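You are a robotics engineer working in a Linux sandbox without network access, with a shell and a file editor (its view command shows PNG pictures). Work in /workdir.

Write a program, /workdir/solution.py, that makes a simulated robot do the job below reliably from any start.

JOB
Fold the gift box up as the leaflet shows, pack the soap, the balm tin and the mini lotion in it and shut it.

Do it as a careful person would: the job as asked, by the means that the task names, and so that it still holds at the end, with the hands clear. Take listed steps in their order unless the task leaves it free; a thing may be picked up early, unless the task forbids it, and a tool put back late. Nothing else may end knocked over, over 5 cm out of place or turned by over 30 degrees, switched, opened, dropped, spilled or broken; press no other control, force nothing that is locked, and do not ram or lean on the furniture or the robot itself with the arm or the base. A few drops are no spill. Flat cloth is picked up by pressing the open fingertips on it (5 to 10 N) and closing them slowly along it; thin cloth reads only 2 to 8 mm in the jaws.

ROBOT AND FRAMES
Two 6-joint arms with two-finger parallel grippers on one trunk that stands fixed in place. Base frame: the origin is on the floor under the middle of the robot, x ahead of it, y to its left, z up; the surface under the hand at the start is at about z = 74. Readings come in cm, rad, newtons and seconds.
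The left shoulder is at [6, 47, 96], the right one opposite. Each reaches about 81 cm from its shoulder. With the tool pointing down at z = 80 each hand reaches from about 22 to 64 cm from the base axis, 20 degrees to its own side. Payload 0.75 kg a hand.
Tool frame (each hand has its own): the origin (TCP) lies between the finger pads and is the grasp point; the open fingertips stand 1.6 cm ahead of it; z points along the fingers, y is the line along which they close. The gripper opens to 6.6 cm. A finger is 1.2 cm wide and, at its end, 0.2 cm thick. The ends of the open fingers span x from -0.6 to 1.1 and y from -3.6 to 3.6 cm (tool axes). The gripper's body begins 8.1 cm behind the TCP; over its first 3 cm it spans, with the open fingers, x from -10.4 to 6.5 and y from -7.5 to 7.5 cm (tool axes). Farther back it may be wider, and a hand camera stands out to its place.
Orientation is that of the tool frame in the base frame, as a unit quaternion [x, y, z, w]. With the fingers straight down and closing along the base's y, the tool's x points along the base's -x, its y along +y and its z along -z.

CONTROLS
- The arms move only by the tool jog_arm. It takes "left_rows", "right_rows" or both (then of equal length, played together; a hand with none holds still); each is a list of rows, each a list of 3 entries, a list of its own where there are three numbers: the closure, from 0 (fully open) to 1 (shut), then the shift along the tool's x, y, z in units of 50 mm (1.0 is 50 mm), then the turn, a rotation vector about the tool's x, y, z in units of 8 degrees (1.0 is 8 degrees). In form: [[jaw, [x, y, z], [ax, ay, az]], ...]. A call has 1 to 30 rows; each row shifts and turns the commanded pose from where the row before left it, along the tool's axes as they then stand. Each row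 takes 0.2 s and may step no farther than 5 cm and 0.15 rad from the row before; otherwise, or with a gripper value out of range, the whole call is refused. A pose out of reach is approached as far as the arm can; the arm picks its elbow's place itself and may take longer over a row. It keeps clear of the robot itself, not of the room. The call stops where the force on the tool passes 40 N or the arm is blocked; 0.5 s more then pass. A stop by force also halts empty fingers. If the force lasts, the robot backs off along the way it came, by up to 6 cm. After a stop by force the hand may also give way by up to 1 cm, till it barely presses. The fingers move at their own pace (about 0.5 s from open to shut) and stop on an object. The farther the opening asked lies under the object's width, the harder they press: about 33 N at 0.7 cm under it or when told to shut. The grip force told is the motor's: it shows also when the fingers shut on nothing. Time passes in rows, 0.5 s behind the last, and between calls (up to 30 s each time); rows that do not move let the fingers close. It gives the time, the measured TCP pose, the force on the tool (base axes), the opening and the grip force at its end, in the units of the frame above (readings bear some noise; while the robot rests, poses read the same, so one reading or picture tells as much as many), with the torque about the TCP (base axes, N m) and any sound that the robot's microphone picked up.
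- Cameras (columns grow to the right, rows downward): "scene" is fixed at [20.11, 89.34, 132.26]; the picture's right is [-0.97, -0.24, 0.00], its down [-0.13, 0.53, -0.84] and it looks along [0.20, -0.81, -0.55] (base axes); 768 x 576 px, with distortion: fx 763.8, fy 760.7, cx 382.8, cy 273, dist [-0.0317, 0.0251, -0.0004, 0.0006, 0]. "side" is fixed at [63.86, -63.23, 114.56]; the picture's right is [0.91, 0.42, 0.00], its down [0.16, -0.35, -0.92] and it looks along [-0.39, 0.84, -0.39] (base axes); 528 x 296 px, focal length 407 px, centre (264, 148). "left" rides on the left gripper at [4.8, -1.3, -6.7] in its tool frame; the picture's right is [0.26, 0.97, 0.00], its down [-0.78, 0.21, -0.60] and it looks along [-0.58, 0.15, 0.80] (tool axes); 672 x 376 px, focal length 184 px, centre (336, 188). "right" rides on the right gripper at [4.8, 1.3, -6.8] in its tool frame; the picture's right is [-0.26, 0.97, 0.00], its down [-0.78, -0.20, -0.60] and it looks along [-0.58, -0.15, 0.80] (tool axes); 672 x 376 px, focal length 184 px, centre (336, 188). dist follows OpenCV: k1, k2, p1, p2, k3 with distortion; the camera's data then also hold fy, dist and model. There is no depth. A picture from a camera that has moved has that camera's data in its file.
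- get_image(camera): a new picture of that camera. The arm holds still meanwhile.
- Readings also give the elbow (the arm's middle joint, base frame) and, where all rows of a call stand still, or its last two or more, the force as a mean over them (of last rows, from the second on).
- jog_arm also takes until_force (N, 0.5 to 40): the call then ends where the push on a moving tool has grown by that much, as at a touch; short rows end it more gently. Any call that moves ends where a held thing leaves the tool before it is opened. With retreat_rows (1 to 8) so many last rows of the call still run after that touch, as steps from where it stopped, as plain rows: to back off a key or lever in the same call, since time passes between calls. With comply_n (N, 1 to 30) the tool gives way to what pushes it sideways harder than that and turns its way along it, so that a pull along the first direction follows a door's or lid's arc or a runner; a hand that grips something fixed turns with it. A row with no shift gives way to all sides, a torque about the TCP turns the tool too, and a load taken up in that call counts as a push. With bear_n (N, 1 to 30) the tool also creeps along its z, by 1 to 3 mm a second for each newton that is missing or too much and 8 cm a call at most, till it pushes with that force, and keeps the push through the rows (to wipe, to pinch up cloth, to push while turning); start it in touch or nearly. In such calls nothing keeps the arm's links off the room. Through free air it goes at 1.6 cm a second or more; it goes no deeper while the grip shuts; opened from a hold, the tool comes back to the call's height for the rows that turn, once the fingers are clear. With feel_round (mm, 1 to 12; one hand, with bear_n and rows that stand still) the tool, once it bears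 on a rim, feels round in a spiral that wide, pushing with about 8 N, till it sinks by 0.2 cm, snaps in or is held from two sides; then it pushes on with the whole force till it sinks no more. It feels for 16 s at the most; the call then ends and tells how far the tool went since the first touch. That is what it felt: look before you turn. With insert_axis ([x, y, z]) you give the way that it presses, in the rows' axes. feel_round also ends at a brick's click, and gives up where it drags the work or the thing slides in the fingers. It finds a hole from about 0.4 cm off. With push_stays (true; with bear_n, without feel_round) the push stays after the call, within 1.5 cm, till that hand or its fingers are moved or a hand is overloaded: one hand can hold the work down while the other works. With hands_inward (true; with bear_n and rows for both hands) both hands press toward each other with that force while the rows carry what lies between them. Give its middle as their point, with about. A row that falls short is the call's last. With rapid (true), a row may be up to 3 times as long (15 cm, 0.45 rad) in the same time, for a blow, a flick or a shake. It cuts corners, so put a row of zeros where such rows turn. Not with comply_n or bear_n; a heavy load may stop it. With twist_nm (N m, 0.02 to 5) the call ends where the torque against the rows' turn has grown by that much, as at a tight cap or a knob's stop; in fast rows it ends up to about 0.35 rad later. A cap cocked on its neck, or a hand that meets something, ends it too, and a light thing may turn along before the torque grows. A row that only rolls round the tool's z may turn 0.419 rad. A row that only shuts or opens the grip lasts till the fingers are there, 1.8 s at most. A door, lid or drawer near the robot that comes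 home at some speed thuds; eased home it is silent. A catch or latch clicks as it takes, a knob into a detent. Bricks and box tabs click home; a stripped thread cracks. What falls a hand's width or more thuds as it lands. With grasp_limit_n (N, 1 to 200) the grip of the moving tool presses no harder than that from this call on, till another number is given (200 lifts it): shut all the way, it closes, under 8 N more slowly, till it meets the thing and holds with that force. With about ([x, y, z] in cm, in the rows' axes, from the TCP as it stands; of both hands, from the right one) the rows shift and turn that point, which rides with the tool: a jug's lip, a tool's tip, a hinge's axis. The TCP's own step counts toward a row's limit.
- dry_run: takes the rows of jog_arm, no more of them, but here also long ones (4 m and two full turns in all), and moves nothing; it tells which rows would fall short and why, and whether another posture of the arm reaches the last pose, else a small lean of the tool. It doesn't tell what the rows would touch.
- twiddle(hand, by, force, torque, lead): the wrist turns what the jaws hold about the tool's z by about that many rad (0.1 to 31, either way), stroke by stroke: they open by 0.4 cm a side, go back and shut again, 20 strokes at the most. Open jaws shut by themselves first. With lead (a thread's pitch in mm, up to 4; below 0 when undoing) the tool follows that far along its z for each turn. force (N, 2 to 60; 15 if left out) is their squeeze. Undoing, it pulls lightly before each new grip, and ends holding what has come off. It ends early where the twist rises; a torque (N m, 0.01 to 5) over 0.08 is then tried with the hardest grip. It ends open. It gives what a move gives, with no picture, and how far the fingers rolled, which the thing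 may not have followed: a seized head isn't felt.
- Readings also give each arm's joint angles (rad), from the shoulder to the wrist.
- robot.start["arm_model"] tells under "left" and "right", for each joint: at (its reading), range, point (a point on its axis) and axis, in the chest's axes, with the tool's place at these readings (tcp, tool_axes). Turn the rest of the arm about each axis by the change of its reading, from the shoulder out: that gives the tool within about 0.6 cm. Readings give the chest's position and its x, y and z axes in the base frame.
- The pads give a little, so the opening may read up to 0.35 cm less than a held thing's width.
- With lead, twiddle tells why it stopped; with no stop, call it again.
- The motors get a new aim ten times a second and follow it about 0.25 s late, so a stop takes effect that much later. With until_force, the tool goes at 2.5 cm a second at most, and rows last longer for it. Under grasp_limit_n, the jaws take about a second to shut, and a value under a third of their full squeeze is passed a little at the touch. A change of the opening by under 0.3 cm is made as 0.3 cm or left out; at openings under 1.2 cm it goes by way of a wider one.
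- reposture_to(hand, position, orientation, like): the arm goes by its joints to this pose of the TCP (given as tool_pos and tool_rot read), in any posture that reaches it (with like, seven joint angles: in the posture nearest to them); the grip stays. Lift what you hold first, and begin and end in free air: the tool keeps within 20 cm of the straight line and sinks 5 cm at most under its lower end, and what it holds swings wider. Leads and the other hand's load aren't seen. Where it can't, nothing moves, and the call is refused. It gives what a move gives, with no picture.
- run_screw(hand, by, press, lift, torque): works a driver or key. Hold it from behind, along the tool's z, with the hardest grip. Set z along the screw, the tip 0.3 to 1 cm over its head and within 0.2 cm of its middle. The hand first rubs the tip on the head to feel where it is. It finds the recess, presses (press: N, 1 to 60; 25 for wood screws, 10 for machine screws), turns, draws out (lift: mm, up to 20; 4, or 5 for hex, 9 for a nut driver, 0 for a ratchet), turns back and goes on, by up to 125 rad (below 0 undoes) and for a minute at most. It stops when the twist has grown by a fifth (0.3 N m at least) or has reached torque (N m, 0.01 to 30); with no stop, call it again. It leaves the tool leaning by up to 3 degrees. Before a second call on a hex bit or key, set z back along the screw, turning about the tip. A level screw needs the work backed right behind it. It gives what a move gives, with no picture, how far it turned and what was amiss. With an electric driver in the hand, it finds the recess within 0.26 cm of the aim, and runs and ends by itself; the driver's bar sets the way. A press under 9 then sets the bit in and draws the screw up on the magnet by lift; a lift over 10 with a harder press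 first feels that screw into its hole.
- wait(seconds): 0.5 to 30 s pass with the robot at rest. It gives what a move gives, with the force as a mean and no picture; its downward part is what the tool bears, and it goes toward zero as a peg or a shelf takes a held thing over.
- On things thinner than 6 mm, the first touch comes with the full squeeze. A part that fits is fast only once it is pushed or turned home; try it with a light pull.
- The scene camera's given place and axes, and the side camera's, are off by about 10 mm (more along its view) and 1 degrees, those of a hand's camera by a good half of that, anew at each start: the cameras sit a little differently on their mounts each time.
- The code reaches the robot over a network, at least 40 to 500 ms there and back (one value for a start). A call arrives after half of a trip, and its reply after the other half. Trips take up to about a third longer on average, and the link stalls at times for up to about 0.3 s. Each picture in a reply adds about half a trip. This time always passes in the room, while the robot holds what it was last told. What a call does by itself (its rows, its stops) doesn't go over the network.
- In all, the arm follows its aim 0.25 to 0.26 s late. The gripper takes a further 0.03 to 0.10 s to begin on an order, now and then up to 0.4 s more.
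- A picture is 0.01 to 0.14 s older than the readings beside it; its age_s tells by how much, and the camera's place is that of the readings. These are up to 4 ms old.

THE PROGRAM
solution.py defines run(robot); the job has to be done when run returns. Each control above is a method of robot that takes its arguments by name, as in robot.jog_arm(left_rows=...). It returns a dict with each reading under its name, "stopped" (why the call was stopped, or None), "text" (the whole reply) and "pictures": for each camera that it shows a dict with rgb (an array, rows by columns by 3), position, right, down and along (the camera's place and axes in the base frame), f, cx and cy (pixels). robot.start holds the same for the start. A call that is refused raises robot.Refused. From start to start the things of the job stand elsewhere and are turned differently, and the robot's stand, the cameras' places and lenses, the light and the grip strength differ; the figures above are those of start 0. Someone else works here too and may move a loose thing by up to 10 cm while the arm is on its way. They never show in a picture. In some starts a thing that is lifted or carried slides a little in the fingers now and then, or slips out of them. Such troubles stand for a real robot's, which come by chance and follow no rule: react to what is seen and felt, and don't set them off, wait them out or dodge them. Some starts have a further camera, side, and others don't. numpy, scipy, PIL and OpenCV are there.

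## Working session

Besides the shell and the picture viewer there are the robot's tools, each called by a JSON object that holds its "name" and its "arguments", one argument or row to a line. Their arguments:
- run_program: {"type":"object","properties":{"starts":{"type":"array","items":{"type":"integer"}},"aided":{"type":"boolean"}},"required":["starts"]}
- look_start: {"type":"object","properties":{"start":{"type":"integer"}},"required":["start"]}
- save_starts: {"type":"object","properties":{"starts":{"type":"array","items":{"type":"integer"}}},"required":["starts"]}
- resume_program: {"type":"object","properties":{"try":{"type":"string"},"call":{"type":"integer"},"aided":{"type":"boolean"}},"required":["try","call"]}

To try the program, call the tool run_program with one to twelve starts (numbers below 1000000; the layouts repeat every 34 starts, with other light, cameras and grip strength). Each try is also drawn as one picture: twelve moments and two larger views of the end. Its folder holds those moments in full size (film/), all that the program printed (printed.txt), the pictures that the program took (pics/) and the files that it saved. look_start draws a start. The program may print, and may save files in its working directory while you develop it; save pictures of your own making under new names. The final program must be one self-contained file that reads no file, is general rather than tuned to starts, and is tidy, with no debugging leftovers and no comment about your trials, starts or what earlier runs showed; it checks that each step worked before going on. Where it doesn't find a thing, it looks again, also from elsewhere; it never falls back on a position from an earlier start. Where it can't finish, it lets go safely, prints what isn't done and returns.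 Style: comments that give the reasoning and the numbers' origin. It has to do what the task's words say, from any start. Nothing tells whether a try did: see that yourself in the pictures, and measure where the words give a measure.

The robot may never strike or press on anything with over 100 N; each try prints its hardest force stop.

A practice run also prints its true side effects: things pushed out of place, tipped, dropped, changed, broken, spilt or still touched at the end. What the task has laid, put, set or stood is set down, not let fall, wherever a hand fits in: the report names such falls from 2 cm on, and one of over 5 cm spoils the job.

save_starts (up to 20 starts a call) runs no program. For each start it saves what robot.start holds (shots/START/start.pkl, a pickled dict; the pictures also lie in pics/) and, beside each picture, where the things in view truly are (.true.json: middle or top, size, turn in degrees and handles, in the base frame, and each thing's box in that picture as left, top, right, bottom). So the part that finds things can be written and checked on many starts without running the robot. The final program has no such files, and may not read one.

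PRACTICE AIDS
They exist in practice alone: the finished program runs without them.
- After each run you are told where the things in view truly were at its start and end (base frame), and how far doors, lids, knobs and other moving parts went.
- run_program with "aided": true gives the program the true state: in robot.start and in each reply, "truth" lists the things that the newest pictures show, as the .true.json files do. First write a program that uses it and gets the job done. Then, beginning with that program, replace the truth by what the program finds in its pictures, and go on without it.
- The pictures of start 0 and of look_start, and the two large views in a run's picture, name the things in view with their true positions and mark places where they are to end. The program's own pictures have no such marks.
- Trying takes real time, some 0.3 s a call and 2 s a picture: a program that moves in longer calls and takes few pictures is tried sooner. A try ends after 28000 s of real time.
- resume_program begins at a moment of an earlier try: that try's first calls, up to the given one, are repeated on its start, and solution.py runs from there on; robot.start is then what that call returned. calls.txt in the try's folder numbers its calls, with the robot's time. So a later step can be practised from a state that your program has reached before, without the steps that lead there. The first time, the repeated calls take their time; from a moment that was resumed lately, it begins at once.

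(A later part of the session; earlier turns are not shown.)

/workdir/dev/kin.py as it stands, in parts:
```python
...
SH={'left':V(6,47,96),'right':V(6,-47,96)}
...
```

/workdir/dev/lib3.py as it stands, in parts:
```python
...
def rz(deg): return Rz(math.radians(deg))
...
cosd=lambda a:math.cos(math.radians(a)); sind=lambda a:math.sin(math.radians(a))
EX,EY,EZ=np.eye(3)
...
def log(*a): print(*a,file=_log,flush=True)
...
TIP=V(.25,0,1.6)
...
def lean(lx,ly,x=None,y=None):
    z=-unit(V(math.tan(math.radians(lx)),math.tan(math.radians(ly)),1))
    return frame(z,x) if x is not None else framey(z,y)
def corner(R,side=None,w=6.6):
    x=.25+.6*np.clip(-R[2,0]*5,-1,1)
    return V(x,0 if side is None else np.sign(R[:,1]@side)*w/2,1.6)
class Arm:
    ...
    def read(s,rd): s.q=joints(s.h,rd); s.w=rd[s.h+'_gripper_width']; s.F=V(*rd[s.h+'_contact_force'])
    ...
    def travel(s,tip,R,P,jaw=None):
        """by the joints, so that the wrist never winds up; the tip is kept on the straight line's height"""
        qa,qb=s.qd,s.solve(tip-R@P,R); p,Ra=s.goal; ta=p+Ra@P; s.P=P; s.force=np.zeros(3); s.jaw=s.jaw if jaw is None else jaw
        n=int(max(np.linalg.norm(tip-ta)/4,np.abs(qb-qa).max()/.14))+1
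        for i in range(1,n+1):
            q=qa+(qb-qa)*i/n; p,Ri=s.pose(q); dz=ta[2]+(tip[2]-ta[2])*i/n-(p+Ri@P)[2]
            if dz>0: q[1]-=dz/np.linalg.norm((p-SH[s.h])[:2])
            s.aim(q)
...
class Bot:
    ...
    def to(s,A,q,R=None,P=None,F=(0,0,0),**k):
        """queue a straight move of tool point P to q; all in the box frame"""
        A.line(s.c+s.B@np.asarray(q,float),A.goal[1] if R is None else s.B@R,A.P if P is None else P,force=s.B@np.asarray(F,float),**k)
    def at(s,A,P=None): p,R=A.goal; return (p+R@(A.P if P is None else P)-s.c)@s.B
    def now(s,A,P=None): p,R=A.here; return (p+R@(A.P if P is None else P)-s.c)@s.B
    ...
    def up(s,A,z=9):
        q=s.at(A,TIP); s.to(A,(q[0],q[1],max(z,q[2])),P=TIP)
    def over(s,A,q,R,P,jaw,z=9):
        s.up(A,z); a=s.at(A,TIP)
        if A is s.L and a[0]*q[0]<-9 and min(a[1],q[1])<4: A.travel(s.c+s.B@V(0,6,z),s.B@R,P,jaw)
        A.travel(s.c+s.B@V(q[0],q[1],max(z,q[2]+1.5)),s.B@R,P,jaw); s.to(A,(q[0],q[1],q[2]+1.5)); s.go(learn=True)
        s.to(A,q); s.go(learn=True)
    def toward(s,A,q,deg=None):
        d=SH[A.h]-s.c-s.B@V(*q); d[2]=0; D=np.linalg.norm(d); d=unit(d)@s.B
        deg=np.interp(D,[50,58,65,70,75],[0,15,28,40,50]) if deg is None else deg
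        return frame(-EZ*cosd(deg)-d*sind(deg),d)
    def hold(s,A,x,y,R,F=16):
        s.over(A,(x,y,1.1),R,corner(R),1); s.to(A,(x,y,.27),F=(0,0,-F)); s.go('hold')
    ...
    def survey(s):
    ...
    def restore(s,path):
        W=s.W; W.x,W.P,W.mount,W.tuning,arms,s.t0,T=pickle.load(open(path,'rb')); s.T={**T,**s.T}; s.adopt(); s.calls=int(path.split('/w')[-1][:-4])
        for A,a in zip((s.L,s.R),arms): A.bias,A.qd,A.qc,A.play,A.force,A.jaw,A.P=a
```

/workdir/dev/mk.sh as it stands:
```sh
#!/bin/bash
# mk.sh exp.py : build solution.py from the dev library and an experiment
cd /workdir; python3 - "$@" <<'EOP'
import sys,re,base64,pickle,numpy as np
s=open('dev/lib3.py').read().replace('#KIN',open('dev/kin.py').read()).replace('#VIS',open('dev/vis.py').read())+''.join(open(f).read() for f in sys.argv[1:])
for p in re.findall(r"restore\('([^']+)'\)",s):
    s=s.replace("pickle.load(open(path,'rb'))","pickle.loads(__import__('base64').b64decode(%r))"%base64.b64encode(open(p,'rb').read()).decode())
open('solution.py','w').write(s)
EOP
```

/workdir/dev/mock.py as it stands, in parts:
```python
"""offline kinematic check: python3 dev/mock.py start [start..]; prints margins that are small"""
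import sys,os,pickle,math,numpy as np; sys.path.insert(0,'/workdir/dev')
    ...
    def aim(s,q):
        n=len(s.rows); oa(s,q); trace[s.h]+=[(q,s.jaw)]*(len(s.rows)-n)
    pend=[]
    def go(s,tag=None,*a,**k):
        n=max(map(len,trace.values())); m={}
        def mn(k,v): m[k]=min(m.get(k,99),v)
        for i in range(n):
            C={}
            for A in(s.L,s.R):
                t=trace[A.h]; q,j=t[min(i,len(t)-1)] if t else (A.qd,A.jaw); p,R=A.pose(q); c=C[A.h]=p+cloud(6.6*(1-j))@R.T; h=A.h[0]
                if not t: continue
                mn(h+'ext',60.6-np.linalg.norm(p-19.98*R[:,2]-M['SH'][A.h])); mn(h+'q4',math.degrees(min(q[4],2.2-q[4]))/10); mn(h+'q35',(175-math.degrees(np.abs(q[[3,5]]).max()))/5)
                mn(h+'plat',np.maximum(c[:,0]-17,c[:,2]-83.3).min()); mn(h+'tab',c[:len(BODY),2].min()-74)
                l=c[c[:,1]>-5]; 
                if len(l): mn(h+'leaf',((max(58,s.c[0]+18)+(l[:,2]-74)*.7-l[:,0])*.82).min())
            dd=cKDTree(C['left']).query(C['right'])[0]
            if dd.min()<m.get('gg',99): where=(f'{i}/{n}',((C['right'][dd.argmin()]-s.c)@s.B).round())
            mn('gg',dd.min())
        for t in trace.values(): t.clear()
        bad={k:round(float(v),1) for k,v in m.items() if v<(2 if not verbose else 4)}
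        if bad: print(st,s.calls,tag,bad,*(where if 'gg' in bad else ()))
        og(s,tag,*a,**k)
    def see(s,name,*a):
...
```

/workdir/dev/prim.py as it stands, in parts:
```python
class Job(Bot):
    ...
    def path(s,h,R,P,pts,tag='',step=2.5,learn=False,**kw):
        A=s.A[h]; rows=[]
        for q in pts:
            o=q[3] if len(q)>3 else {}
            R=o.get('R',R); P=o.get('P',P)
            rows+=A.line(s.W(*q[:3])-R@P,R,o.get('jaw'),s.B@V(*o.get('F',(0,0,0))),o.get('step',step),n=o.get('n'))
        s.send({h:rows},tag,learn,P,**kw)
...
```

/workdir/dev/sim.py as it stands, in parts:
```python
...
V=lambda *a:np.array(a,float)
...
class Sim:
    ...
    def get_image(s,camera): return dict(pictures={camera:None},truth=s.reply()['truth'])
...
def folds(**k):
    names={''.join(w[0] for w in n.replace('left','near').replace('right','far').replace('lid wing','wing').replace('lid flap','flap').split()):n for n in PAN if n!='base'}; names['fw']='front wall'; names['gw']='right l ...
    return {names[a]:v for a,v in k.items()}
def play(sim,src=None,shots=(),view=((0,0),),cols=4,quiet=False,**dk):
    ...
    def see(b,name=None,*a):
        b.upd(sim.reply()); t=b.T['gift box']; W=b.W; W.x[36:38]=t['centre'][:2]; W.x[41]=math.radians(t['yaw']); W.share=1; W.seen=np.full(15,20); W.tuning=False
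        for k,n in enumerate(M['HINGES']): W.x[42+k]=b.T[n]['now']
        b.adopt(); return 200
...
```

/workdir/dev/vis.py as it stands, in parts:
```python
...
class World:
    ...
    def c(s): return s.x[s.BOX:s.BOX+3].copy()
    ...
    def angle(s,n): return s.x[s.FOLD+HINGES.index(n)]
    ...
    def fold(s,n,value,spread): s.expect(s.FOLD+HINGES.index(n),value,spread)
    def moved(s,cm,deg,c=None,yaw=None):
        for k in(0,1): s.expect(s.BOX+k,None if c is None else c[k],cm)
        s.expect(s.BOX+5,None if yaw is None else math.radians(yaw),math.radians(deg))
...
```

```bash
cd /workdir; python3 - <<'EOF'
s=open('dev/mock.py').read()
s=s.replace("trace[s.h]+=[(q,s.jaw)]*(len(s.rows)-n)","trace[s.h]+=[(q,s.jaw)]*(len(s.rows)-n); top[s.h]=max(top.get(s.h,0),s.qc[1])")
s=s.replace("    pend=[]\n","    top={}\n")
s=s.replace("        for t in trace.values(): t.clear()\n","        for t in trace.values(): t.clear()\n        for h in top: m[h[0]+'q1']=70-math.degrees(top[h])\n        top.clear()\n")
open('dev/mock.py','w').write(s)
EOF
cat > dev/p5.py <<'EOF'
def wall_arc(b,A,o,u):
    """moves on a circle about the hinge through o: angle, radius, push toward the hinge, push round it"""
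    def arc(a,r,fr,fn,**k): b.to(A,o+u*r*cosd(a)+EZ*(r*sind(a)+.14*(1-cosd(a))),F=u*(-fr*cosd(a)-fn*sind(a))+EZ*(-fr*sind(a)+fn*cosd(a)),**k)
    return arc
class Job(Bot):
    def drag(s,x,y,yaw,F=7):
        pts={s.L:V(0,12,.27),s.R:min([V(-11,-9,.27),V(-6,-14.5,.27)],key=lambda q:np.linalg.norm(s.c+s.B@q-SH['right']))}
        for A,q in pts.items():
            R=s.toward(A,q); s.over(A,q+EZ*.8,R,corner(R),1)
        for A,q in pts.items(): s.to(A,q,F=(0,0,-F))
        s.go('press')
        c0,y0=s.c.copy(),s.W.yaw; c1=V(x,y,TABLE); n=int(max(np.linalg.norm(c1-c0),abs(yaw-y0)/5))+1
        for i in range(1,n+1):
            s.c=c0+(c1-c0)*i/n; s.B=rz(y0+(yaw-y0)*i/n)
            for A,q in pts.items(): s.to(A,q,s.toward(A,q),F=(0,0,-F),n=1)
        s.go('drag')
        for A,q in pts.items(): s.to(A,q+EZ*2)
        s.up(s.L,10); s.go('off'); s.W.moved(2,8,c1,yaw); s.see('left',(30,20,12,8,5,3,2))
    def check(s,cam,cm=.5,deg=2,**folds):
        s.W.moved(cm,deg); sweeps=[]
        for n,(a,spread,*span) in folds.items():
            n=n.replace('_',' '); s.W.fold(n,a,spread)
            if span: sweeps.append((n,np.arange(span[0],span[1]+1,spread)))
        return s.see(cam,(14,9,6,4,3,2),sweeps)
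    def nudge(s,A,R,o,u,L,top,F=7,fn=1.2,jaw=0):
        q=o+u*(L+.4); s.over(A,q+EZ*.7,R,corner(R,u,6.6*(1-jaw)),jaw,z=2.5 if np.linalg.norm(s.at(A)-q)<8 else 9)
        s.to(A,q-EZ*.15,F=-EZ*2); s.go(); q=s.now(A); q-=u*((q-o)@u-L)
        s.to(A,q,F=-u*4-EZ*2,step=.3); s.to(A,q,F=-u*F-EZ*2); s.go('butt')
        h=s.now(A); h-=u*max(L,(h-o)@u); arc=wall_arc(s,A,h,u); arc(0,L,F,-1,n=1); arc(0,L,F,0,n=1)
        rise=0
        while rise<L*math.radians(top)-.01:
            rise=min(rise+.04+.3*rise,L*math.radians(top)); arc(math.degrees(rise/L),L,F,min(fn,rise*5),n=1)
        s.go('lift'); held=np.linalg.norm(s.now(A)-h)>L-.75
        arc(top*.3,L,F*.6,0,n=3); arc(top*.3,L+1.2,0,0); s.go('free')
        return held
    def side(s,name,R,y1,y2,top):
        sg=1 if name=='far_side' else -1; L=4.76; need=lambda a:.355*(.45*a+14); A=s.L; u=EX*sg
        for i in range(5):
            held=s.nudge(A,R,V(sg*8.65,y1,0),u,L,top); s.check('left',**{name:(6,3)})
            if not held: continue
            arc=wall_arc(s,A,V(sg*8.65,y2,0),u)
            arc(0,L+.9,0,0); s.go(); arc(0,L-.5,2,0)
            for a,r in((10,4.3),(20,4.1),(30,3.9),(40,3.7),(55,3.6),(68,3.6)): arc(a,r,3*(a<35),need(a)/4.5)
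            s.go('scoop'); s.check('left',**{name:(65,8,0,80)})
            if s.W.angle(name.replace('_',' '))>45: break
            s.up(A,7); arc(45,9,0,0)
        arc=wall_arc(s,A,V(sg*8.65,y2,0),u)
        arc(80,3.6,0,need(80)/4,jaw=.55,P=corner(R,u,3),n=3)
        for a in range(92,153,12): arc(a,3.7,0,need(a)/3.9)
        s.go('over')
        for a in(163,174): arc(a,3.7,0,need(a)/3.7)
        s.go('flat')
        for a in range(160,80,-15): arc(a,3.9,0,max(0,(a-90)/12))
        arc(78,4,0,0); arc(78,6.4,0,0); s.up(A,9); s.go('rest'); s.check('left',**{name:(87,6)})
    def ear(s,A,sg,e,R):
        z=2.4; M=V(sg,e,1); inner=V(.25,-np.sign(R[0,1])*sg*3,1.6)
        s.over(A,M*V(12,11,z),R,TIP,1)
        for x,y,fx,fy in((9.6,11,-.5,0),(7.9,10.6,-1,-.5),(6.6,9.7,-1,-1.5),(5.6,8.5,0,-2.5)): s.to(A,M*V(x,y,z),F=M*V(fx,fy,0),step=1.2)
        s.to(A,M*V(5,8.2,z),P=inner,jaw=1-6/6.6,F=M*V(0,-2,0),n=8); s.go('ear80')
        s.to(A,M*V(4.9,5.5,z),F=M*V(.7,-2.5,0),step=1.5); s.to(A,M*V(5.2,3.4,z),F=M*V(1,-1.5,0),step=1.5); s.go('ear120')
        s.to(A,M*V(8.3,3.2,z),P=TIP,jaw=1-1.35/6.6,n=6); s.go('pinch')
        s.to(A,M*V(7.9,5.6,z),jaw=0,n=5); s.to(A,M*V(7.9,8.4,z+.5)); s.to(A,M*V(7.9,9,8.5)); s.go('rest')
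EOF
cat > dev/e18.py <<'EOF'
def run(robot):
    b=Job(robot); L,R=b.L,b.R; b.survey(); b.drag(39.5,20,0)
    b.hold(R,-1.5,-6,lean(-22,-40,x=-EY),22); b.check('left')
    b.side('far_side',lean(12,25,x=-EY),-1,2,32)
    b.hold(R,1.5,-6,lean(-10,-44,x=-EY),22); b.check('left')
    L.travel(b.c+b.B@V(-14,9,7),b.B@lean(-13,33,x=-EY),TIP,0)
    b.side('near_side',lean(-13,33,x=-EY),0,2,32)
    b.hold(R,0,-14,lean(-5,-42,x=-EY),22); b.check('left')
    for sg,e,lx,ly in((-1,1,-10,0),(1,1,15,10),(1,-1,5,15),(-1,-1,-12,14)):
        b.ear(L,sg,e,lean(lx,ly,x=-EY)); n='far' if sg>0 else 'near'; b.check('left',**{n+'_side':(87,6),n+('_back' if e>0 else '_front')+'_ear':(88,8,0,100)})
    b.check('scene')
EOF
dev/mk.sh dev/p5.py dev/e18.py; python3 dev/mock.py 33; rm -f w*.pkl; python3 -c "
import sys; sys.path.insert(0,'dev')
from sim import *
play(Sim((38,19,0)))" | cut -c1-190
```

```text
33 26 None {'rq4': 1.8}
33 27 None {'rq4': 1.7}
33 28 hold {'rq4': 1.6}
33 40 None {'rq4': 1.8}
33 42 hold {'rtab': 1.9}
33 43 None {'lq4': 1.7, 'lplat': 1.1}
33 44 None {'lplat': 1.9}
33 45 None {'lplat': 1.7}
33 46 butt {'lplat': 1.9}
33 47 lift {'lq4': 2.0}
33 48 free {'lplat': 1.3}
33 49 None {'lplat': 1.3}
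33 53 rest {'lq4': 2.0}
33 58 None {'lq4': 1.9, 'lplat': 1.3}
33 59 ear80 {'lq4': 2.0}
33 75 None {'lplat': 1.5}
33 76 None {'lplat': 1.0}
33 77 ear80 {'lq4': 1.9, 'gg': 1.6} 2/16 [ -4. -13.  16.]
33 78 ear120 {'lq4': 1.4}
33 79 pinch {'lq4': 1.4}
33 80 rest {'lq4': 1.5}
#5 press l -0.3,12.1,0.3 e -0.3,0.1,0.0 F -2,0,20 r -6.1,-14.8,0.3 e -0.1,-0.3,-0.0 F -3,-6,16 | 0.0,0.0,0.0  
       inner wall/RF-1:6 inner wall/RF1:6 back wall/LF-1:7 lid/LF-1:6 lid/LF1:6
#6 drag l -0.4,11.9,0.3 e -0.4,-0.1,0.0 F -15,5,19 r -6.6,-14.7,0.3 e -0.6,-0.2,-0.0 F -15,-25,19 | -0.4,-0.1,-0.5  
       inner wall/RF-1:6 inner wall/RF1:6 back wall/LF-1:3 lid/LF-1:3 lid/LF1:4
#7 off l -0.0,12.0,10.0 e -0.0,-0.0,-0.0 F 1,-2,-9 r -6.0,-14.5,2.3 e 0.0,-0.0,0.0 F -1,0,-6 | -0.4,-0.0,-0.5  
#10 hold r -1.6,-6.2,0.3 e -0.1,-0.2,0.1 F -15,-27,36 | 0.0,0.0,0.0  
       base/RF1:27
#14 butt l 13.4,-0.9,0.0 e -0.0,-0.0,0.0 F 26,-7,-4 | 0.0,0.0,0.0  
       table/LF-1:2 base/RF1:23 fs/LF-1:5
#15 lift l 12.7,-0.9,2.5 e 0.0,0.0,-0.1 F 24,-7,-5 | -0.0,0.0,0.1 fs=31 
       base/RF1:22 fs/LF-1:7
#16 free l 14.5,-0.9,1.0 e 0.0,-0.0,0.0 F -21,7,6 | -0.0,0.0,0.1 fs=10 
       base/RF1:23
#18 scoop l 10.3,2.0,3.8 e 0.3,-0.0,0.4 F 21,-5,-5 | -0.0,0.0,0.0 fs=68 
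       base/RF1:24 fs/LF-1:4
#19 over l 6.0,1.9,2.9 e 0.7,-0.1,0.9 F 13,0,22 w2.9 | -0.0,-0.0,0.1 fbe=-14 ffe=-13 fs=136 
       base/far front ear:73 base/right back ear:79 base/RF1:22 fs/LF-1:18 far front ear/front wall:2 right back ear/back wall:1
#20 flat l 6.4,1.8,2.6 e 1.4,-0.2,1.9 F 1,4,34 w2.9 | -0.0,-0.0,0.1 fbe=-15 ffe=-15 fs=135 
       base/far front ear:64 base/right back ear:69 base/RF1:26 fs/LF-1:18
#21 rest l 8.6,1.4,9.0 e 0.0,-0.0,-0.0 F 0,-1,-7 w3.0 | -0.5,0.2,2.9 fbe=-3 ffe=-3 fs=68 
       base/RF1:24
#24 hold r 1.4,-6.1,0.3 e -0.1,-0.1,0.0 F -22,-30,35 | -0.5,-1.2,-0.7 fs=66 
       base/RF1:27
#28 butt l -13.4,0.0,0.2 e 0.0,-0.0,0.1 F -12,1,-9 | 0.0,0.0,0.0 fs=65 
       base/RF1:23 ns/LF1:7
#29 lift l -11.7,0.3,2.8 e 1.0,0.3,0.1 F -3,-0,-17 | 0.1,0.0,-0.3 fs=65 ns=7 
       base/RF1:22
#30 free l -14.5,0.0,1.1 e 0.0,0.0,-0.0 F 10,-7,-12 | 0.1,0.1,-0.3 fs=65 ns=6 
       base/RF1:22
#32 scoop l -10.1,1.7,3.7 e -0.1,-0.3,0.2 F -7,-1,-14 | 0.5,-0.1,-0.6 fs=65 ns=65 
       base/RF1:30 ns/LF1:3
#33 over l -5.4,1.9,2.4 e -0.1,-0.1,0.4 F -16,11,31 w3.0 | 0.2,0.1,-1.1 fs=65 nbe=-56 nfe=-55 ns=145 
       base/near front ear:79 base/left back ear:79 base/RF1:24 ns/LF1:18
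#34 flat l -4.9,1.7,1.5 e 0.0,-0.3,0.8 F -18,15,47 w3.0 | 0.2,0.1,-1.1 fs=65 nbe=-78 nfe=-87 ns=160 
       base/near front ear:85 base/left back ear:265 base/RF1:25 ns/LF1:32 left back ear/LF1:4
#35 rest l -8.6,1.5,9.0 e -0.1,-0.0,-0.0 F 1,-0,-17 w3.0 | 0.2,-0.0,-1.3 fs=65 nbe=-3 nfe=-3 ns=81 
       base/RF1:31
#38 hold r -0.1,-14.1,0.3 e -0.1,-0.1,-0.0 F -13,-16,35 | -0.6,-0.9,-0.9 fs=65 ns=79 
       inner wall/RF-1:5 inner wall/RF1:20
#41 ear80 l -4.8,8.1,2.6 e 0.2,-0.1,0.2 F 10,-6,-7 w6.0 | 0.7,-0.1,-2.1 fs=65 nbe=91 ns=87 
       left back ear/LF-1:3 inner wall/RF-1:5 inner wall/RF1:20
#42 ear120 l -5.1,3.3,2.5 e 0.1,-0.1,0.1 F -6,11,10 w6.0 | 0.7,-0.1,-2.0 fs=65 nbe=144 ns=79 
       left back ear/LF-1:1 inner wall/RF-1:4 inner wall/RF1:20
#43 pinch l -8.1,3.1,2.5 e 0.2,-0.1,0.1 F 2,-1,-11 w1.4 | 0.7,-0.1,-1.9 fs=65 nbe=166 ns=73 
       ns/LF1:1 left back ear/LF-1:2 inner wall/RF-1:4 inner wall/RF1:20
#44 rest l -7.9,9.0,8.5 e 0.0,-0.0,-0.0 F 1,-3,-12 | 0.6,-0.0,-1.8 fs=65 nbe=85 ns=75 
       inner wall/RF-1:4 inner wall/RF1:20
#47 ear80 l 4.9,7.9,2.5 e -0.1,-0.3,0.1 F -19,7,7 w6.0 | 0.0,-0.0,0.0 fbe=87 fs=69 nbe=84 ns=77 
       right back ear/LF1:1 inner wall/RF-1:3 inner wall/RF1:19
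#48 ear120 l 5.5,3.7,2.4 e 0.3,0.3,0.0 F -19,11,6 w6.0 | 0.0,-0.0,-0.1 T1 fbe=134 fs=68 nbe=83 ns=78 
       right back ear/LF1:2 inner wall/RF-1:5 inner wall/RF1:21
#49 pinch l 8.4,3.2,2.4 e 0.1,0.0,-0.0 F 1,0,-7 w1.4 | -0.1,-0.0,0.1 T2 bw=-3 fbe=163 fs=76 nbe=83 ns=78 
       fs/LF-1:4 right back ear/LF1:3 inner wall/RF-1:4 inner wall/RF1:19
#50 rest l 7.9,9.0,8.5 e 0.0,-0.0,-0.0 F 0,-1,-7 | -0.0,0.0,0.1 fbe=83 fs=64 nbe=83 ns=78 
       inner wall/RF-1:4 inner wall/RF1:20
#53 ear80 l 4.0,-9.0,2.8 e -1.0,-0.8,0.4 F -24,11,10 w6.1 | -0.0,0.0,0.1 fbe=82 ffe=81 fs=68 nbe=82 ns=78 
       far front ear/LF1:8 inner wall/RF-1:3 inner wall/RF1:19
#54 ear120 l 5.3,-3.4,2.5 e 0.1,0.0,0.1 F 17,-12,-5 w6.0 | 0.0,0.0,0.0 fbe=82 ffe=135 fs=65 nbe=82 ns=78 
       far front ear/LF1:1 inner wall/RF-1:3 inner wall/RF1:19
#55 pinch l 8.4,-3.2,2.5 e 0.1,-0.0,0.1 F 12,-7,-6 w1.4 | -0.0,0.0,0.1 fbe=82 ffe=164 fs=81 nbe=82 ns=78 
       fs/LF-1:4 far front ear/LF1:3 inner wall/RF-1:3 inner wall/RF1:20
#56 rest l 7.9,-9.0,8.5 e 0.0,0.0,-0.0 F 0,0,-7 | 0.0,0.0,0.1 fbe=81 ffe=84 fs=62 nbe=82 ns=78 
       inner wall/RF-1:4 inner wall/RF1:20
#59 ear80 l -4.6,-8.4,2.8 e 0.4,-0.2,0.4 F 10,-12,-4 w6.0 | 0.3,0.0,-1.0 fbe=81 ffe=82 fs=64 nbe=82 nfe=89 ns=90 
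       near front ear/LF-1:3 inner wall/RF-1:3 inner wall/RF1:20
#60 ear120 l -5.1,-3.6,2.6 e 0.1,-0.2,0.2 F 8,-13,-7 w6.0 | 0.3,0.0,-1.0 fbe=81 ffe=82 fs=65 nbe=82 nfe=144 ns=87 
       near front ear/LF-1:2 inner wall/RF-1:3 inner wall/RF1:20
#61 pinch l -8.3,-3.3,2.4 e -0.0,-0.1,0.0 F 7,-11,-10 w1.4 | 0.3,0.0,-1.1 T1 fbe=81 ffe=82 fs=65 fw=-3 nbe=82 nfe=164 ns=76 
       ns/LF1:2 near front ear/LF-1:2 inner wall/RF-1:4 inner wall/RF1:20
#62 rest l -7.9,-9.0,8.5 e 0.0,-0.0,-0.0 F 1,-1,-9 | 0.3,0.1,-1.0 fbe=80 ffe=81 fs=65 nbe=82 nfe=84 ns=76 
       inner wall/RF-1:4 inner wall/RF1:21
```

{"name": "run_program", "arguments": {
  "starts": [33],
  "aided": true
}}

```text
start 33: the program ran to its end; ended at 248 s after 158 calls; force stops 0; side effects: gift inner is still touched; picture: runs/024_start33/film.png
truly, at the start (base frame, cm): gift box middle [36.6, 10.9, 74.1], turned -13.0 degrees; soap middle [41.5, -20.7, 75.9], turned 107.0 degrees; gift box inside top [36.7, 11.1, 74.3], turned -13.0 degrees; balm tin middle [50.0, -18.1, 75.8], turned 91.0 degrees; mini lotion middle [58.8, -17.5, 75.9], turned -174.0 degrees; gift box front wall middle [34.5, 1.8, 74.1], turned to -0.0 degrees (shut 90.0, open 0.0); gift box left side middle [25.9, 13.5, 74.1], turned to 0.0 degrees (shut 90.0, open 0.0); gift box wall top middle [33.8, -0.8, 74.1], turned to -0.0 degrees (shut 90.0, open 0.0); gift box back wall middle [38.8, 20.0, 74.1], turned to -0.0 degrees (shut 90.0, open 0.0); gift box left front ear middle [23.7, 4.2, 74.1], turned to -0.0 degrees (shut 90.0, open 0.0); gift box inner wall middle [33.2, -3.5, 74.1], turned to 0.0 degrees (shut 90.0, open 0.0); gift box left back ear middle [28.0, 22.5, 74.1], turned to 0.0 degrees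 (shut 90.0, open 0.0); gift box right side middle [47.4, 8.4, 74.1], turned to 0.0 degrees (shut 90.0, open 0.0); gift box right front ear middle [45.2, -0.9, 74.1], turned to -0.0 degrees (shut 90.0, open 0.0); gift box right back ear middle [49.5, 17.4, 74.1], turned to 0.0 degrees (shut 90.0, open 0.0); gift box lid middle [40.8, 28.5, 74.1], turned to -0.0 degrees (shut 90.0, open 0.0)
truly, at the end (base frame, cm): gift box middle [39.1, 17.5, 74.2], turned -4.0 degrees; soap middle [41.5, -20.7, 75.9], turned 107.0 degrees; gift box inside top [39.1, 17.7, 74.3], turned -4.0 degrees; balm tin middle [50.0, -18.1, 75.8], turned 91.0 degrees; mini lotion middle [58.8, -17.5, 75.9], turned -174.0 degrees; gift box inner wall middle [38.0, 2.8, 74.1], turned to 1.0 degrees (shut 90.0, open 0.0); gift box wall top middle [38.2, 5.5, 74.1], turned to -0.8 degrees (shut 90.0, open 0.0); gift box front wall middle [38.4, 8.2, 74.1], turned to -0.0 degrees (shut 90.0, open 0.0); gift box right front ear middle [45.3, 10.5, 77.4], turned to 90.2 degrees (shut 90.0, open 0.0); gift box left front ear middle [27.3, 8.8, 74.2], turned to 0.7 degrees (shut 90.0, open 0.0); gift box left side middle [28.0, 18.3, 74.2], turned to 0.3 degrees (shut 90.0, open 0.0); gift box right side middle [48.5, 16.8, 76.4], turned to 69.5 degrees (shut 90.0, open 0.0); gift box left back ear middle [28.7, 27.5, 74.2], turned to 0.3 degrees (shut 90.0, open 0.0); gift box right back ear middle [46.5, 23.5, 77.3], turned to 90.2 degrees (shut 90.0, open 0.0); gift box back wall middle [39.7, 26.8, 74.2], turned to -0.0 degrees (shut 90.0, open 0.0); parts board middle [50.2, -19.1, 74.4], turned 101.0 degrees
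truly, parts that move: gift box front wall turns from 90 (shut) to 0 (open) degrees: -0 at the start, -0.4 to 0.5 on the way, -0 at the end; gift box left side turns from 90 (shut) to 0 (open) degrees: 0 at the start, 0 to 0.3 on the way, 0.3 at the end; gift box wall top turns from 90 (shut) to 0 (open) degrees: -0 at the start, -0.8 to -0 on the way, -0.8 at the end; gift box back wall turns from 90 (shut) to 0 (open) degrees: -0 at the start, -1.3 to 0.1 on the way, -0 at the end; gift box left front ear turns from 90 (shut) to 0 (open) degrees: -0 at the start, -0 to 0.7 on the way, 0.7 at the end; gift box inner wall turns from 90 (shut) to 0 (open) degrees: 0 at the start, 0 to 1.1 on the way, 1 at the end; gift box left back ear turns from 90 (shut) to 0 (open) degrees: 0 at the start, 0 to 0.3 on the way, 0.3 at the end; gift box right side turns from 90 (shut) to 0 (open) degrees: 0 at the start, -0.1 to 146 on the way, 69.5 at the end
```

```bash
cd /workdir; cat $(dev/L)/log.txt | cut -c1-200
```

```text
cal [ 1.  -0.2  0.1 -2.  -0.4 -1.8] [-0.    0.06 -0.27  0.17  0.   -0.68] [ 1.2  0.3 -0.7 -2.6 -1.3 -0.2] [-0.04 -0.05 -0.11  0.06  0.01 -0.69] [-0.27 -0.02  0.  ]
#41 press l -0.3,12.2,0.2 e -0.3,0.2,-0.1 F -4,2,13 r -6.3,-14.8,0.1 e -0.3,-0.3,-0.2 F -1,-2,11 | 0.0,0.0,0.2  
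#42 drag l 0.1,11.9,0.1 e 0.1,-0.1,-0.2 F 2,-1,-1 r -6.3,-14.7,0.4 e -0.3,-0.2,0.1 F -4,-6,12 | 1.1,-1.0,-6.0  
#43 off l 0.2,12.0,10.2 e 0.2,-0.0,0.2 F 0,-0,-2 r -5.7,-14.6,2.3 e 0.3,-0.1,0.1 F 1,4,-2 | 1.2,-1.0,-6.0  
#44 see left n138 0.87  | 0.2,-0.0,-0.2 
#47 hold r -1.5,-6.0,0.2 e -0.0,-0.0,-0.0 F -4,-10,26 | 0.2,0.1,-0.2  
#48 see left n133 0.90  | 0.1,-0.1,-0.2 
#53 butt l 13.0,-1.0,0.3 e -0.4,0.1,0.1 F 6,-0,3 | 0.2,0.0,-0.2  
#54 lift l 10.6,-1.4,1.7 e -1.7,-0.4,-1.1 F 6,-2,-3 | 0.2,0.0,-0.2  
#55 free l 14.0,-0.8,1.1 e -0.0,0.2,-0.2 F -4,2,1 | 0.2,0.0,-0.2  
#56 see left n117 0.97  | 0.0,-0.0,-0.2 
#60 butt l 13.4,-0.8,-0.1 e -0.0,0.1,0.0 F 8,1,-3 | -0.1,-0.0,-0.2  
#61 lift l 12.6,-0.1,2.0 e -0.1,0.6,-0.5 F 11,-1,-3 | -0.5,0.3,1.8 fs=25 
#62 free l 14.4,-1.0,1.1 e -0.0,-0.3,0.2 F -5,1,1 | -0.5,0.3,1.8 fs=5 
#63 see left n120 0.96 fs=5 | 0.0,0.0,-0.4 fs=5
#65 scoop l 10.2,2.0,3.7 e 0.2,-0.0,0.3 F 8,-1,-1 | -0.2,0.1,0.6 fs=69 
#66 see left n92 0.98 fs=73 | -0.0,-0.1,-0.5 fs=69
#67 over l 5.7,1.6,2.7 e 0.3,-0.4,0.7 F 5,0,14 w3.0 | -0.0,-0.1,0.5 fbe=-8 ffe=-8 fs=140 
#68 flat l 5.8,1.4,2.0 e 0.8,-0.6,1.3 F 1,1,22 w2.9 | -0.0,-0.1,0.5 fbe=-24 ffe=-24 fs=146 
#69 rest l 8.3,1.2,9.0 e -0.2,-0.3,-0.0 F 0,0,-2 w3.0 | -0.0,-0.0,0.5 fbe=-10 ffe=-10 fs=76 
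#70 see left n130 0.83 fs=82 | -0.1,-0.0,-0.2 fbe=-10 ffe=-10 fs=76
#73 hold r 1.5,-6.2,0.1 e -0.0,-0.2,-0.2 F -3,-10,26 | -0.7,-1.2,-0.2 fbe=-10 ffe=-10 fs=76 
#74 see left n163 0.91 fs=82 | -0.1,-0.2,0.0 fbe=-10 ffe=-10 fs=76
#78 butt l -13.4,-0.0,-0.1 e 0.1,0.0,-0.0 F -10,1,7 | -0.0,-0.1,0.0 fbe=-10 ffe=-10 fs=76 
#79 lift l -11.3,0.4,2.8 e 1.3,0.5,0.4 F -1,-1,-2 | 0.2,-0.1,-1.0 fbe=-10 ffe=-10 fs=76 
#80 free l -13.9,-0.0,1.3 e 0.5,-0.0,0.4 F 2,-2,-2 | 0.2,-0.1,-1.0 fbe=-10 ffe=-10 fs=76 
#81 see left n50 0.94 fs=82 ns=6 | 0.1,0.1,-0.4 fbe=-10 ffe=-10 fs=76
#83 scoop l -9.1,2.3,4.0 e 0.9,0.3,0.6 F -0,-0,-2 | 0.1,0.1,-0.4 fbe=-10 ffe=-10 fs=76 
#84 see left n87 0.99 fs=82 | 0.1,0.0,-0.3 fbe=-10 ffe=-10 fs=76
#88 butt l -13.2,0.1,-0.0 e 0.2,-0.1,0.0 F -7,1,2 | 0.2,0.0,-0.3 fbe=-10 ffe=-10 fs=76 
#89 lift l -11.4,0.3,2.6 e 1.1,0.2,0.1 F 0,0,-3 | 0.3,0.0,-0.3 fbe=-10 ffe=-10 fs=76 
#90 free l -14.1,-0.0,1.0 e 0.2,-0.1,0.0 F 2,-1,-2 | 0.3,0.0,-0.3 fbe=-10 ffe=-10 fs=76 
#91 see left n47 0.92 fs=82 ns=4 | 0.1,0.1,-0.1 fbe=-10 ffe=-10 fs=76
#95 butt l -13.2,0.2,-0.1 e 0.2,0.2,-0.0 F -5,-1,-0 | 0.1,0.1,-0.1 fbe=-10 ffe=-10 fs=76 
#96 lift l -11.5,0.8,2.6 e 1.0,0.5,0.2 F -1,-0,-3 | 0.3,0.1,-1.1 fbe=-10 ffe=-10 fs=76 
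#97 free l -14.3,0.4,1.1 e 0.0,0.2,0.2 F 2,-1,-3 | 0.3,0.1,-1.1 fbe=-10 ffe=-10 fs=76 
#98 see left n59 0.94 fs=82 | 0.1,0.1,-0.2 fbe=-10 ffe=-10 fs=76
#100 scoop l -9.4,2.3,3.8 e 0.6,0.3,0.4 F 0,-0,-2 | 0.1,0.1,-0.2 fbe=-10 ffe=-10 fs=76 
#101 see left n90 0.99 fs=82 ns=-3 | 0.1,0.0,-0.1 fbe=-10 ffe=-10 fs=76
#105 butt l -13.1,-0.1,0.1 e 0.3,-0.1,0.2 F -7,2,4 | 0.1,0.0,-0.1 fbe=-10 ffe=-10 fs=76 
#106 lift l -11.6,-0.0,3.0 e 0.8,0.1,0.4 F 0,-1,-2 | 0.3,-0.1,-0.1 fbe=-10 ffe=-10 fs=76 
#107 free l -14.3,-0.4,1.2 e -0.1,-0.3,0.2 F 3,-2,-2 | 0.3,-0.1,-0.1 fbe=-10 ffe=-10 fs=76 
#108 see left n54 0.96 fs=82 | 0.2,0.0,-0.3 fbe=-10 ffe=-10 fs=76
#110 scoop l -9.7,1.7,4.0 e 0.3,-0.3,0.5 F -0,-1,-3 | 0.2,0.0,-0.3 fbe=-10 ffe=-10 fs=76 
#111 see left n89 0.99 fs=82 | 0.2,-0.0,-0.3 fbe=-10 ffe=-10 fs=76
#115 butt l -13.7,0.1,-0.1 e -0.3,0.0,-0.0 F -13,7,13 | 0.2,-0.0,-0.3 fbe=-10 ffe=-10 fs=76 
#116 lift l -11.7,0.4,2.6 e 1.0,0.4,0.1 F -0,0,-2 | 0.2,-0.0,-0.3 fbe=-10 ffe=-10 fs=76 
#117 free l -14.5,0.0,1.0 e 0.0,-0.1,0.1 F 1,-1,-2 | 0.2,-0.0,-0.3 fbe=-10 ffe=-10 fs=76 
#118 see left n54 0.95 fs=82 | 0.1,0.1,-0.1 fbe=-10 ffe=-10 fs=76
#120 scoop l -9.5,2.1,3.7 e 0.5,0.1,0.3 F -0,-0,-3 | 0.1,0.1,-0.1 fbe=-10 ffe=-10 fs=76 
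#121 see left n86 0.99 fs=82 ns=-3 | 0.2,-0.0,-0.0 fbe=-10 ffe=-10 fs=76
#122 over l -5.3,2.6,1.5 e 0.0,0.6,-0.5 F -2,0,2 w2.9 | 0.2,-0.0,-0.0 fbe=-10 ffe=-10 fs=76 
#123 flat l -5.3,2.7,0.1 e -0.4,0.7,-0.6 F -6,7,14 w3.0 | 0.2,-0.0,-0.0 fbe=-10 ffe=-10 fs=76 
#124 rest l -8.6,1.5,8.8 e -0.0,-0.0,-0.2 F -0,0,-2 w2.9 | 0.2,-0.0,-0.0 fbe=-10 ffe=-10 fs=76 
#125 see left n86 0.91 fs=82 ns=88 | -0.2,-0.1,-0.8 fbe=-10 ffe=-10 fs=76
#128 hold r -0.0,-14.3,0.2 e -0.0,-0.3,-0.1 F -1,-3,25 | -1.0,-1.2,-1.8 fbe=-10 ffe=-10 fs=76 
#129 see left n85 0.91 fs=82 ns=89 | -0.3,-0.0,-0.8 fbe=-10 ffe=-10 fs=76
#132 ear80 l -4.7,7.9,2.8 e 0.3,-0.3,0.4 F 2,-0,-2 w6.0 | -0.3,-0.0,-0.8 fbe=-10 ffe=-10 fs=76 
#133 ear120 l -5.0,3.4,2.4 e 0.2,-0.0,0.0 F -1,2,-0 w6.0 | -0.3,-0.0,-0.8 fbe=-10 ffe=-10 fs=76 
#134 pinch l -7.9,3.2,2.7 e 0.4,0.0,0.3 F 1,1,-2 w1.3 | -0.3,-0.0,-0.8 fbe=-10 ffe=-10 fs=76 
#135 rest l -7.8,9.0,8.6 e 0.1,0.0,0.1 F -0,-1,-2 | -0.3,-0.0,-0.8 fbe=-10 ffe=-10 fs=76 
#136 see left n102 0.92 fs=82 ns=92 | -0.1,-0.1,-0.7 fbe=-10 ffe=-10 fs=76
#139 ear80 l 5.4,7.3,2.6 e 0.4,-0.9,0.2 F -4,1,2 w6.0 | -0.1,-0.1,-0.7 T1 fbe=92 ffe=-10 fs=76 
#140 ear120 l 5.5,2.5,2.8 e 0.3,-0.9,0.4 F -5,2,0 w6.0 | -0.1,-0.1,-0.7 fbe=140 ffe=-10 fs=74 
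#141 pinch l 8.6,2.3,2.8 e 0.3,-0.9,0.4 F 0,0,-2 w1.4 | -0.2,-0.1,-0.7 fbe=167 ffe=-10 fs=77 
#142 rest l 8.4,8.3,8.7 e 0.5,-0.7,0.2 F -1,-1,-2 | -0.2,-0.1,-0.7 fbe=90 ffe=-10 fs=72 
#143 see left n93 0.77 fs=89 fbe=89 ns=92 | -0.5,-0.1,-1.4 fbe=90 ffe=-10 fs=72
#146 ear80 l 5.2,-8.3,3.0 e 0.2,-0.1,0.6 F -5,2,3 w6.1 | -0.6,-0.0,-0.4 fbe=90 ffe=94 fs=91 
#147 ear120 l 5.8,-3.0,2.6 e 0.6,0.4,0.2 F 4,-4,-1 w6.0 | -0.7,-0.0,-0.4 fbe=90 ffe=148 fs=76 
#148 pinch l 8.5,-2.9,2.5 e 0.2,0.3,0.1 F -1,0,-3 w1.3 | -0.7,-0.0,-0.4 fbe=90 ffe=170 fs=73 
#149 rest l 8.4,-8.8,8.6 e 0.5,0.2,0.1 F 0,-1,-2 | -0.6,-0.0,-0.4 fbe=90 ffe=90 fs=70 
#150 see left n167 0.90 fs=72 ffe=88 fbe=89 ns=92 | -0.0,0.0,0.2 fbe=90 ffe=90 fs=70
#152 None l -12.0,-11.3,2.8 e -0.0,-0.3,0.4 F 0,-1,2 | -0.0,0.0,0.2 fbe=90 ffe=90 fs=70 ["left hand out of reach, approached as far as the arm can: row 1 (row 1: the arm would meet the robot's body; s
#153 ear80 l -4.1,-7.5,2.6 e 0.9,0.7,0.2 F 3,-3,-2 w6.0 | -0.0,0.0,0.2 fbe=90 ffe=90 fs=70 
#154 ear120 l -4.6,-3.2,2.8 e 0.6,0.2,0.4 F 1,-2,-2 w6.0 | -0.0,0.0,0.2 fbe=90 ffe=90 fs=70 
#155 pinch l -7.6,-3.0,2.6 e 0.7,0.2,0.2 F 2,-2,-2 w1.4 | -0.0,0.0,0.2 fbe=90 ffe=90 fs=70 
#156 rest l -7.2,-8.6,8.8 e 0.7,0.4,0.3 F -0,-0,-2 | -0.0,0.0,0.2 fbe=90 ffe=90 fs=70 
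#157 see left n156 0.82 fs=72 ffe=88 fbe=89 ns=95 nfe=3 nbe=3 | 0.1,0.0,-0.0 fbe=90 ffe=90 fs=70
#158 see scene n138 0.90 fs=72 ffe=88 fbe=89 ns=95 nfe=3 nbe=3 | 0.1,0.1,0.1 fbe=90 ffe=90 fs=70
```

```bash
cd /workdir; sed -n '76,80p' runs/024_start33/calls.txt | cut -c1-300; ls runs/024_start33 | grep -v '^w' ; ls runs/024_start33/film; ls runs/024_start33/pics | tail -5
cat > dev/e19.py <<'EOF'
def run(robot):
    b=Job(robot); L,R=b.L,b.R; b.restore('runs/024_start33/w74.pkl'); A=L; u=-EX; Ln=4.76; s=b
    L.travel(b.c+b.B@V(-14,9,7),b.B@lean(-13,33,x=-EY),TIP,0)
    def tell(tag):
        t=b.T['near side']; log(tag,b.now(A),A.F@b.B,'ns',t['now'],'q',np.degrees(A.q).round(1),'c-q',np.degrees(A.qc-A.q).round(1),b.T['gift box']['centre'][:2])
    def trial(lx,ly,F,each,pic=0):
        R=lean(lx,ly,x=-EY); o=V(-8.65,0,0); log('---',lx,ly,F,each); L=Ln; top=12; fn=1.2
        q=o+u*(L+.4); s.over(A,q+EZ*.7,R,corner(R,u),0,z=2.5 if np.linalg.norm(s.at(A)-q)<8 else 9)
        s.to(A,q-EZ*.15,F=-EZ*2); s.go(); tell('down'); q=s.now(A); q-=u*((q-o)@u-L)
        s.to(A,q,F=-u*4-EZ*2,step=.3); s.to(A,q,F=-u*F-EZ*2); s.go(); tell('butt')
        if pic: robot.get_image(camera='left')
        h=s.now(A); h-=u*max(L,(h-o)@u); arc=wall_arc(s,A,h,u); arc(0,L,F,-1,n=1); arc(0,L,F,0,n=1)
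        rise=0
        while rise<L*math.radians(top)-.01:
            rise=min(rise+.04+.3*rise,L*math.radians(top)); arc(math.degrees(rise/L),L,F,min(fn,rise*5),n=1)
            if each: s.go(); tell(f'{rise:.2f}')
        s.go(); tell('lift')
        arc(3,Ln,F*.6,0,n=2); arc(3,Ln+1,0,0); b.go(); b.W.moved(.4,1.5); b.W.fold('near side',2,3); b.see('left')
    trial(-13,33,7,1,1); trial(-13,33,7,0); trial(-20,33,7,0); trial(-13,33,10,0); trial(-15,38,8,0); trial(-22,15,7,0)
EOF
dev/mk.sh dev/p5.py dev/e19.py
```

```text
76 118.9 s jog_arm
77 119.7 s jog_arm
78 120.9 s jog_arm
79 124.3 s jog_arm
80 125.7 s jog_arm
calls.txt
film
film.png
log.txt
pics
printed.txt
solution.py
00_0s.png
01_23s.png
02_45s.png
03_62s.png
04_81s.png
05_100s.png
06_111s.png
07_133s.png
08_157s.png
09_188s.png
10_227s.png
11_248s.png
178_left.png
186_left.json
186_left.png
187_scene.json
187_scene.png
```

{"name": "resume_program", "arguments": {
  "try": "024_start33",
  "call": 74,
  "aided": true
}}

```text
start 33: the program ran to its end; ended at 182 s after 52 calls; force stops 0; side effects: gift is still touched; picture: runs/025_start33/film.png
truly, at the start (base frame, cm): gift box middle [36.6, 10.9, 74.1], turned -13.0 degrees; soap middle [41.5, -20.7, 75.9], turned 107.0 degrees; gift box inside top [36.7, 11.1, 74.3], turned -13.0 degrees; balm tin middle [50.0, -18.1, 75.8], turned 91.0 degrees; mini lotion middle [58.8, -17.5, 75.9], turned -174.0 degrees; gift box front wall middle [34.5, 1.8, 74.1], turned to -0.0 degrees (shut 90.0, open 0.0); gift box left side middle [25.9, 13.5, 74.1], turned to 0.0 degrees (shut 90.0, open 0.0); gift box wall top middle [33.8, -0.8, 74.1], turned to -0.0 degrees (shut 90.0, open 0.0); gift box back wall middle [38.8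, 20.0, 74.1], turned to -0.0 degrees (shut 90.0, open 0.0); gift box left front ear middle [23.7, 4.2, 74.1], turned to -0.0 degrees (shut 90.0, open 0.0); gift box inner wall middle [33.2, -3.5, 74.1], turned to 0.0 degrees (shut 90.0, open 0.0); gift box left back ear middle [28.0, 22.5, 74.1], turned to 0.0 degrees (shut 90.0, open 0.0); gift box right side middle [47.4, 8.4, 74.1], turned to 0.0 degrees (shut 90.0, open 0.0); gift box right front ear middle [45.2, -0.9, 74.1], turned to -0.0 degrees (shut 90.0, open 0.0); gift box right back ear middle [49.5, 17.4, 74.1], turned to 0.0 degrees (shut 90.0, open 0.0); gift box lid middle [40.8, 28.5, 74.1], turned to -0.0 degrees (shut 90.0, open 0.0)
truly, at the end (base frame, cm): gift box middle [40.8, 18.3, 74.1], turned -5.0 degrees; soap middle [41.5, -20.7, 75.9], turned 107.0 degrees; gift box inside top [40.8, 18.5, 74.3], turned -5.0 degrees; balm tin middle [50.0, -18.1, 75.8], turned 91.0 degrees; mini lotion middle [58.8, -17.5, 75.9], turned -174.0 degrees; gift box left side middle [29.7, 19.2, 74.2], turned to 0.6 degrees (shut 90.0, open 0.0); gift box front wall middle [40.0, 9.0, 74.2], turned to 0.3 degrees (shut 90.0, open 0.0); gift box wall top middle [39.7, 6.3, 74.2], turned to -0.1 degrees (shut 90.0, open 0.0); gift box right front ear middle [49.7, 8.1, 76.3], turned to -10.4 degrees (shut 90.0, open 0.0); gift box right side middle [50.0, 17.5, 76.5], turned to 75.9 degrees (shut 90.0, open 0.0); gift box inner wall middle [39.5, 3.6, 74.2], turned to 0.1 degrees (shut 90.0, open 0.0); gift box left back ear middle [30.5, 28.5, 74.2], turned to 0.2 degrees (shut 90.0, open 0.0); gift box left front ear middle [28.9, 9.8, 74.2], turned to 0.1 degrees (shut 90.0, open 0.0); gift box back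 wall middle [41.5, 27.6, 74.1], turned to 0.0 degrees (shut 90.0, open 0.0); gift box right back ear middle [51.2, 26.7, 76.4], turned to -10.4 degrees (shut 90.0, open 0.0); gift box left lid wing middle [32.3, 37.5, 74.2], turned to 0.2 degrees (shut 90.0, open 0.0)
truly, parts that move: gift box front wall turns from 90 (shut) to 0 (open) degrees: -0 at the start, -0 to 0.4 on the way, 0.3 at the end; gift box left side turns from 90 (shut) to 0 (open) degrees: 0 at the start, 0 to 13.7 on the way, 0.6 at the end; gift box wall top turns from 90 (shut) to 0 (open) degrees: -0 at the start, -0.1 to -0 on the way, -0.1 at the end; gift box back wall turns from 90 (shut) to 0 (open) degrees: -0 at the start, -0.1 to 0.1 on the way, 0 at the end; gift box left front ear turns from 90 (shut) to 0 (open) degrees: -0 at the start, -0 to 0.1 on the way, 0.1 at the end; gift box inner wall turns from 90 (shut) to 0 (open) degrees: 0 at the start, 0 to 0.1 on the way, 0.1 at the end; gift box left back ear turns from 90 (shut) to 0 (open) degrees: 0 at the start, 0 to 0.2 on the way, 0.2 at the end; gift box right side turns from 90 (shut) to 0 (open) degrees: 0 at the start, -0.1 to 146 on the way, 75.9 at the end
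```

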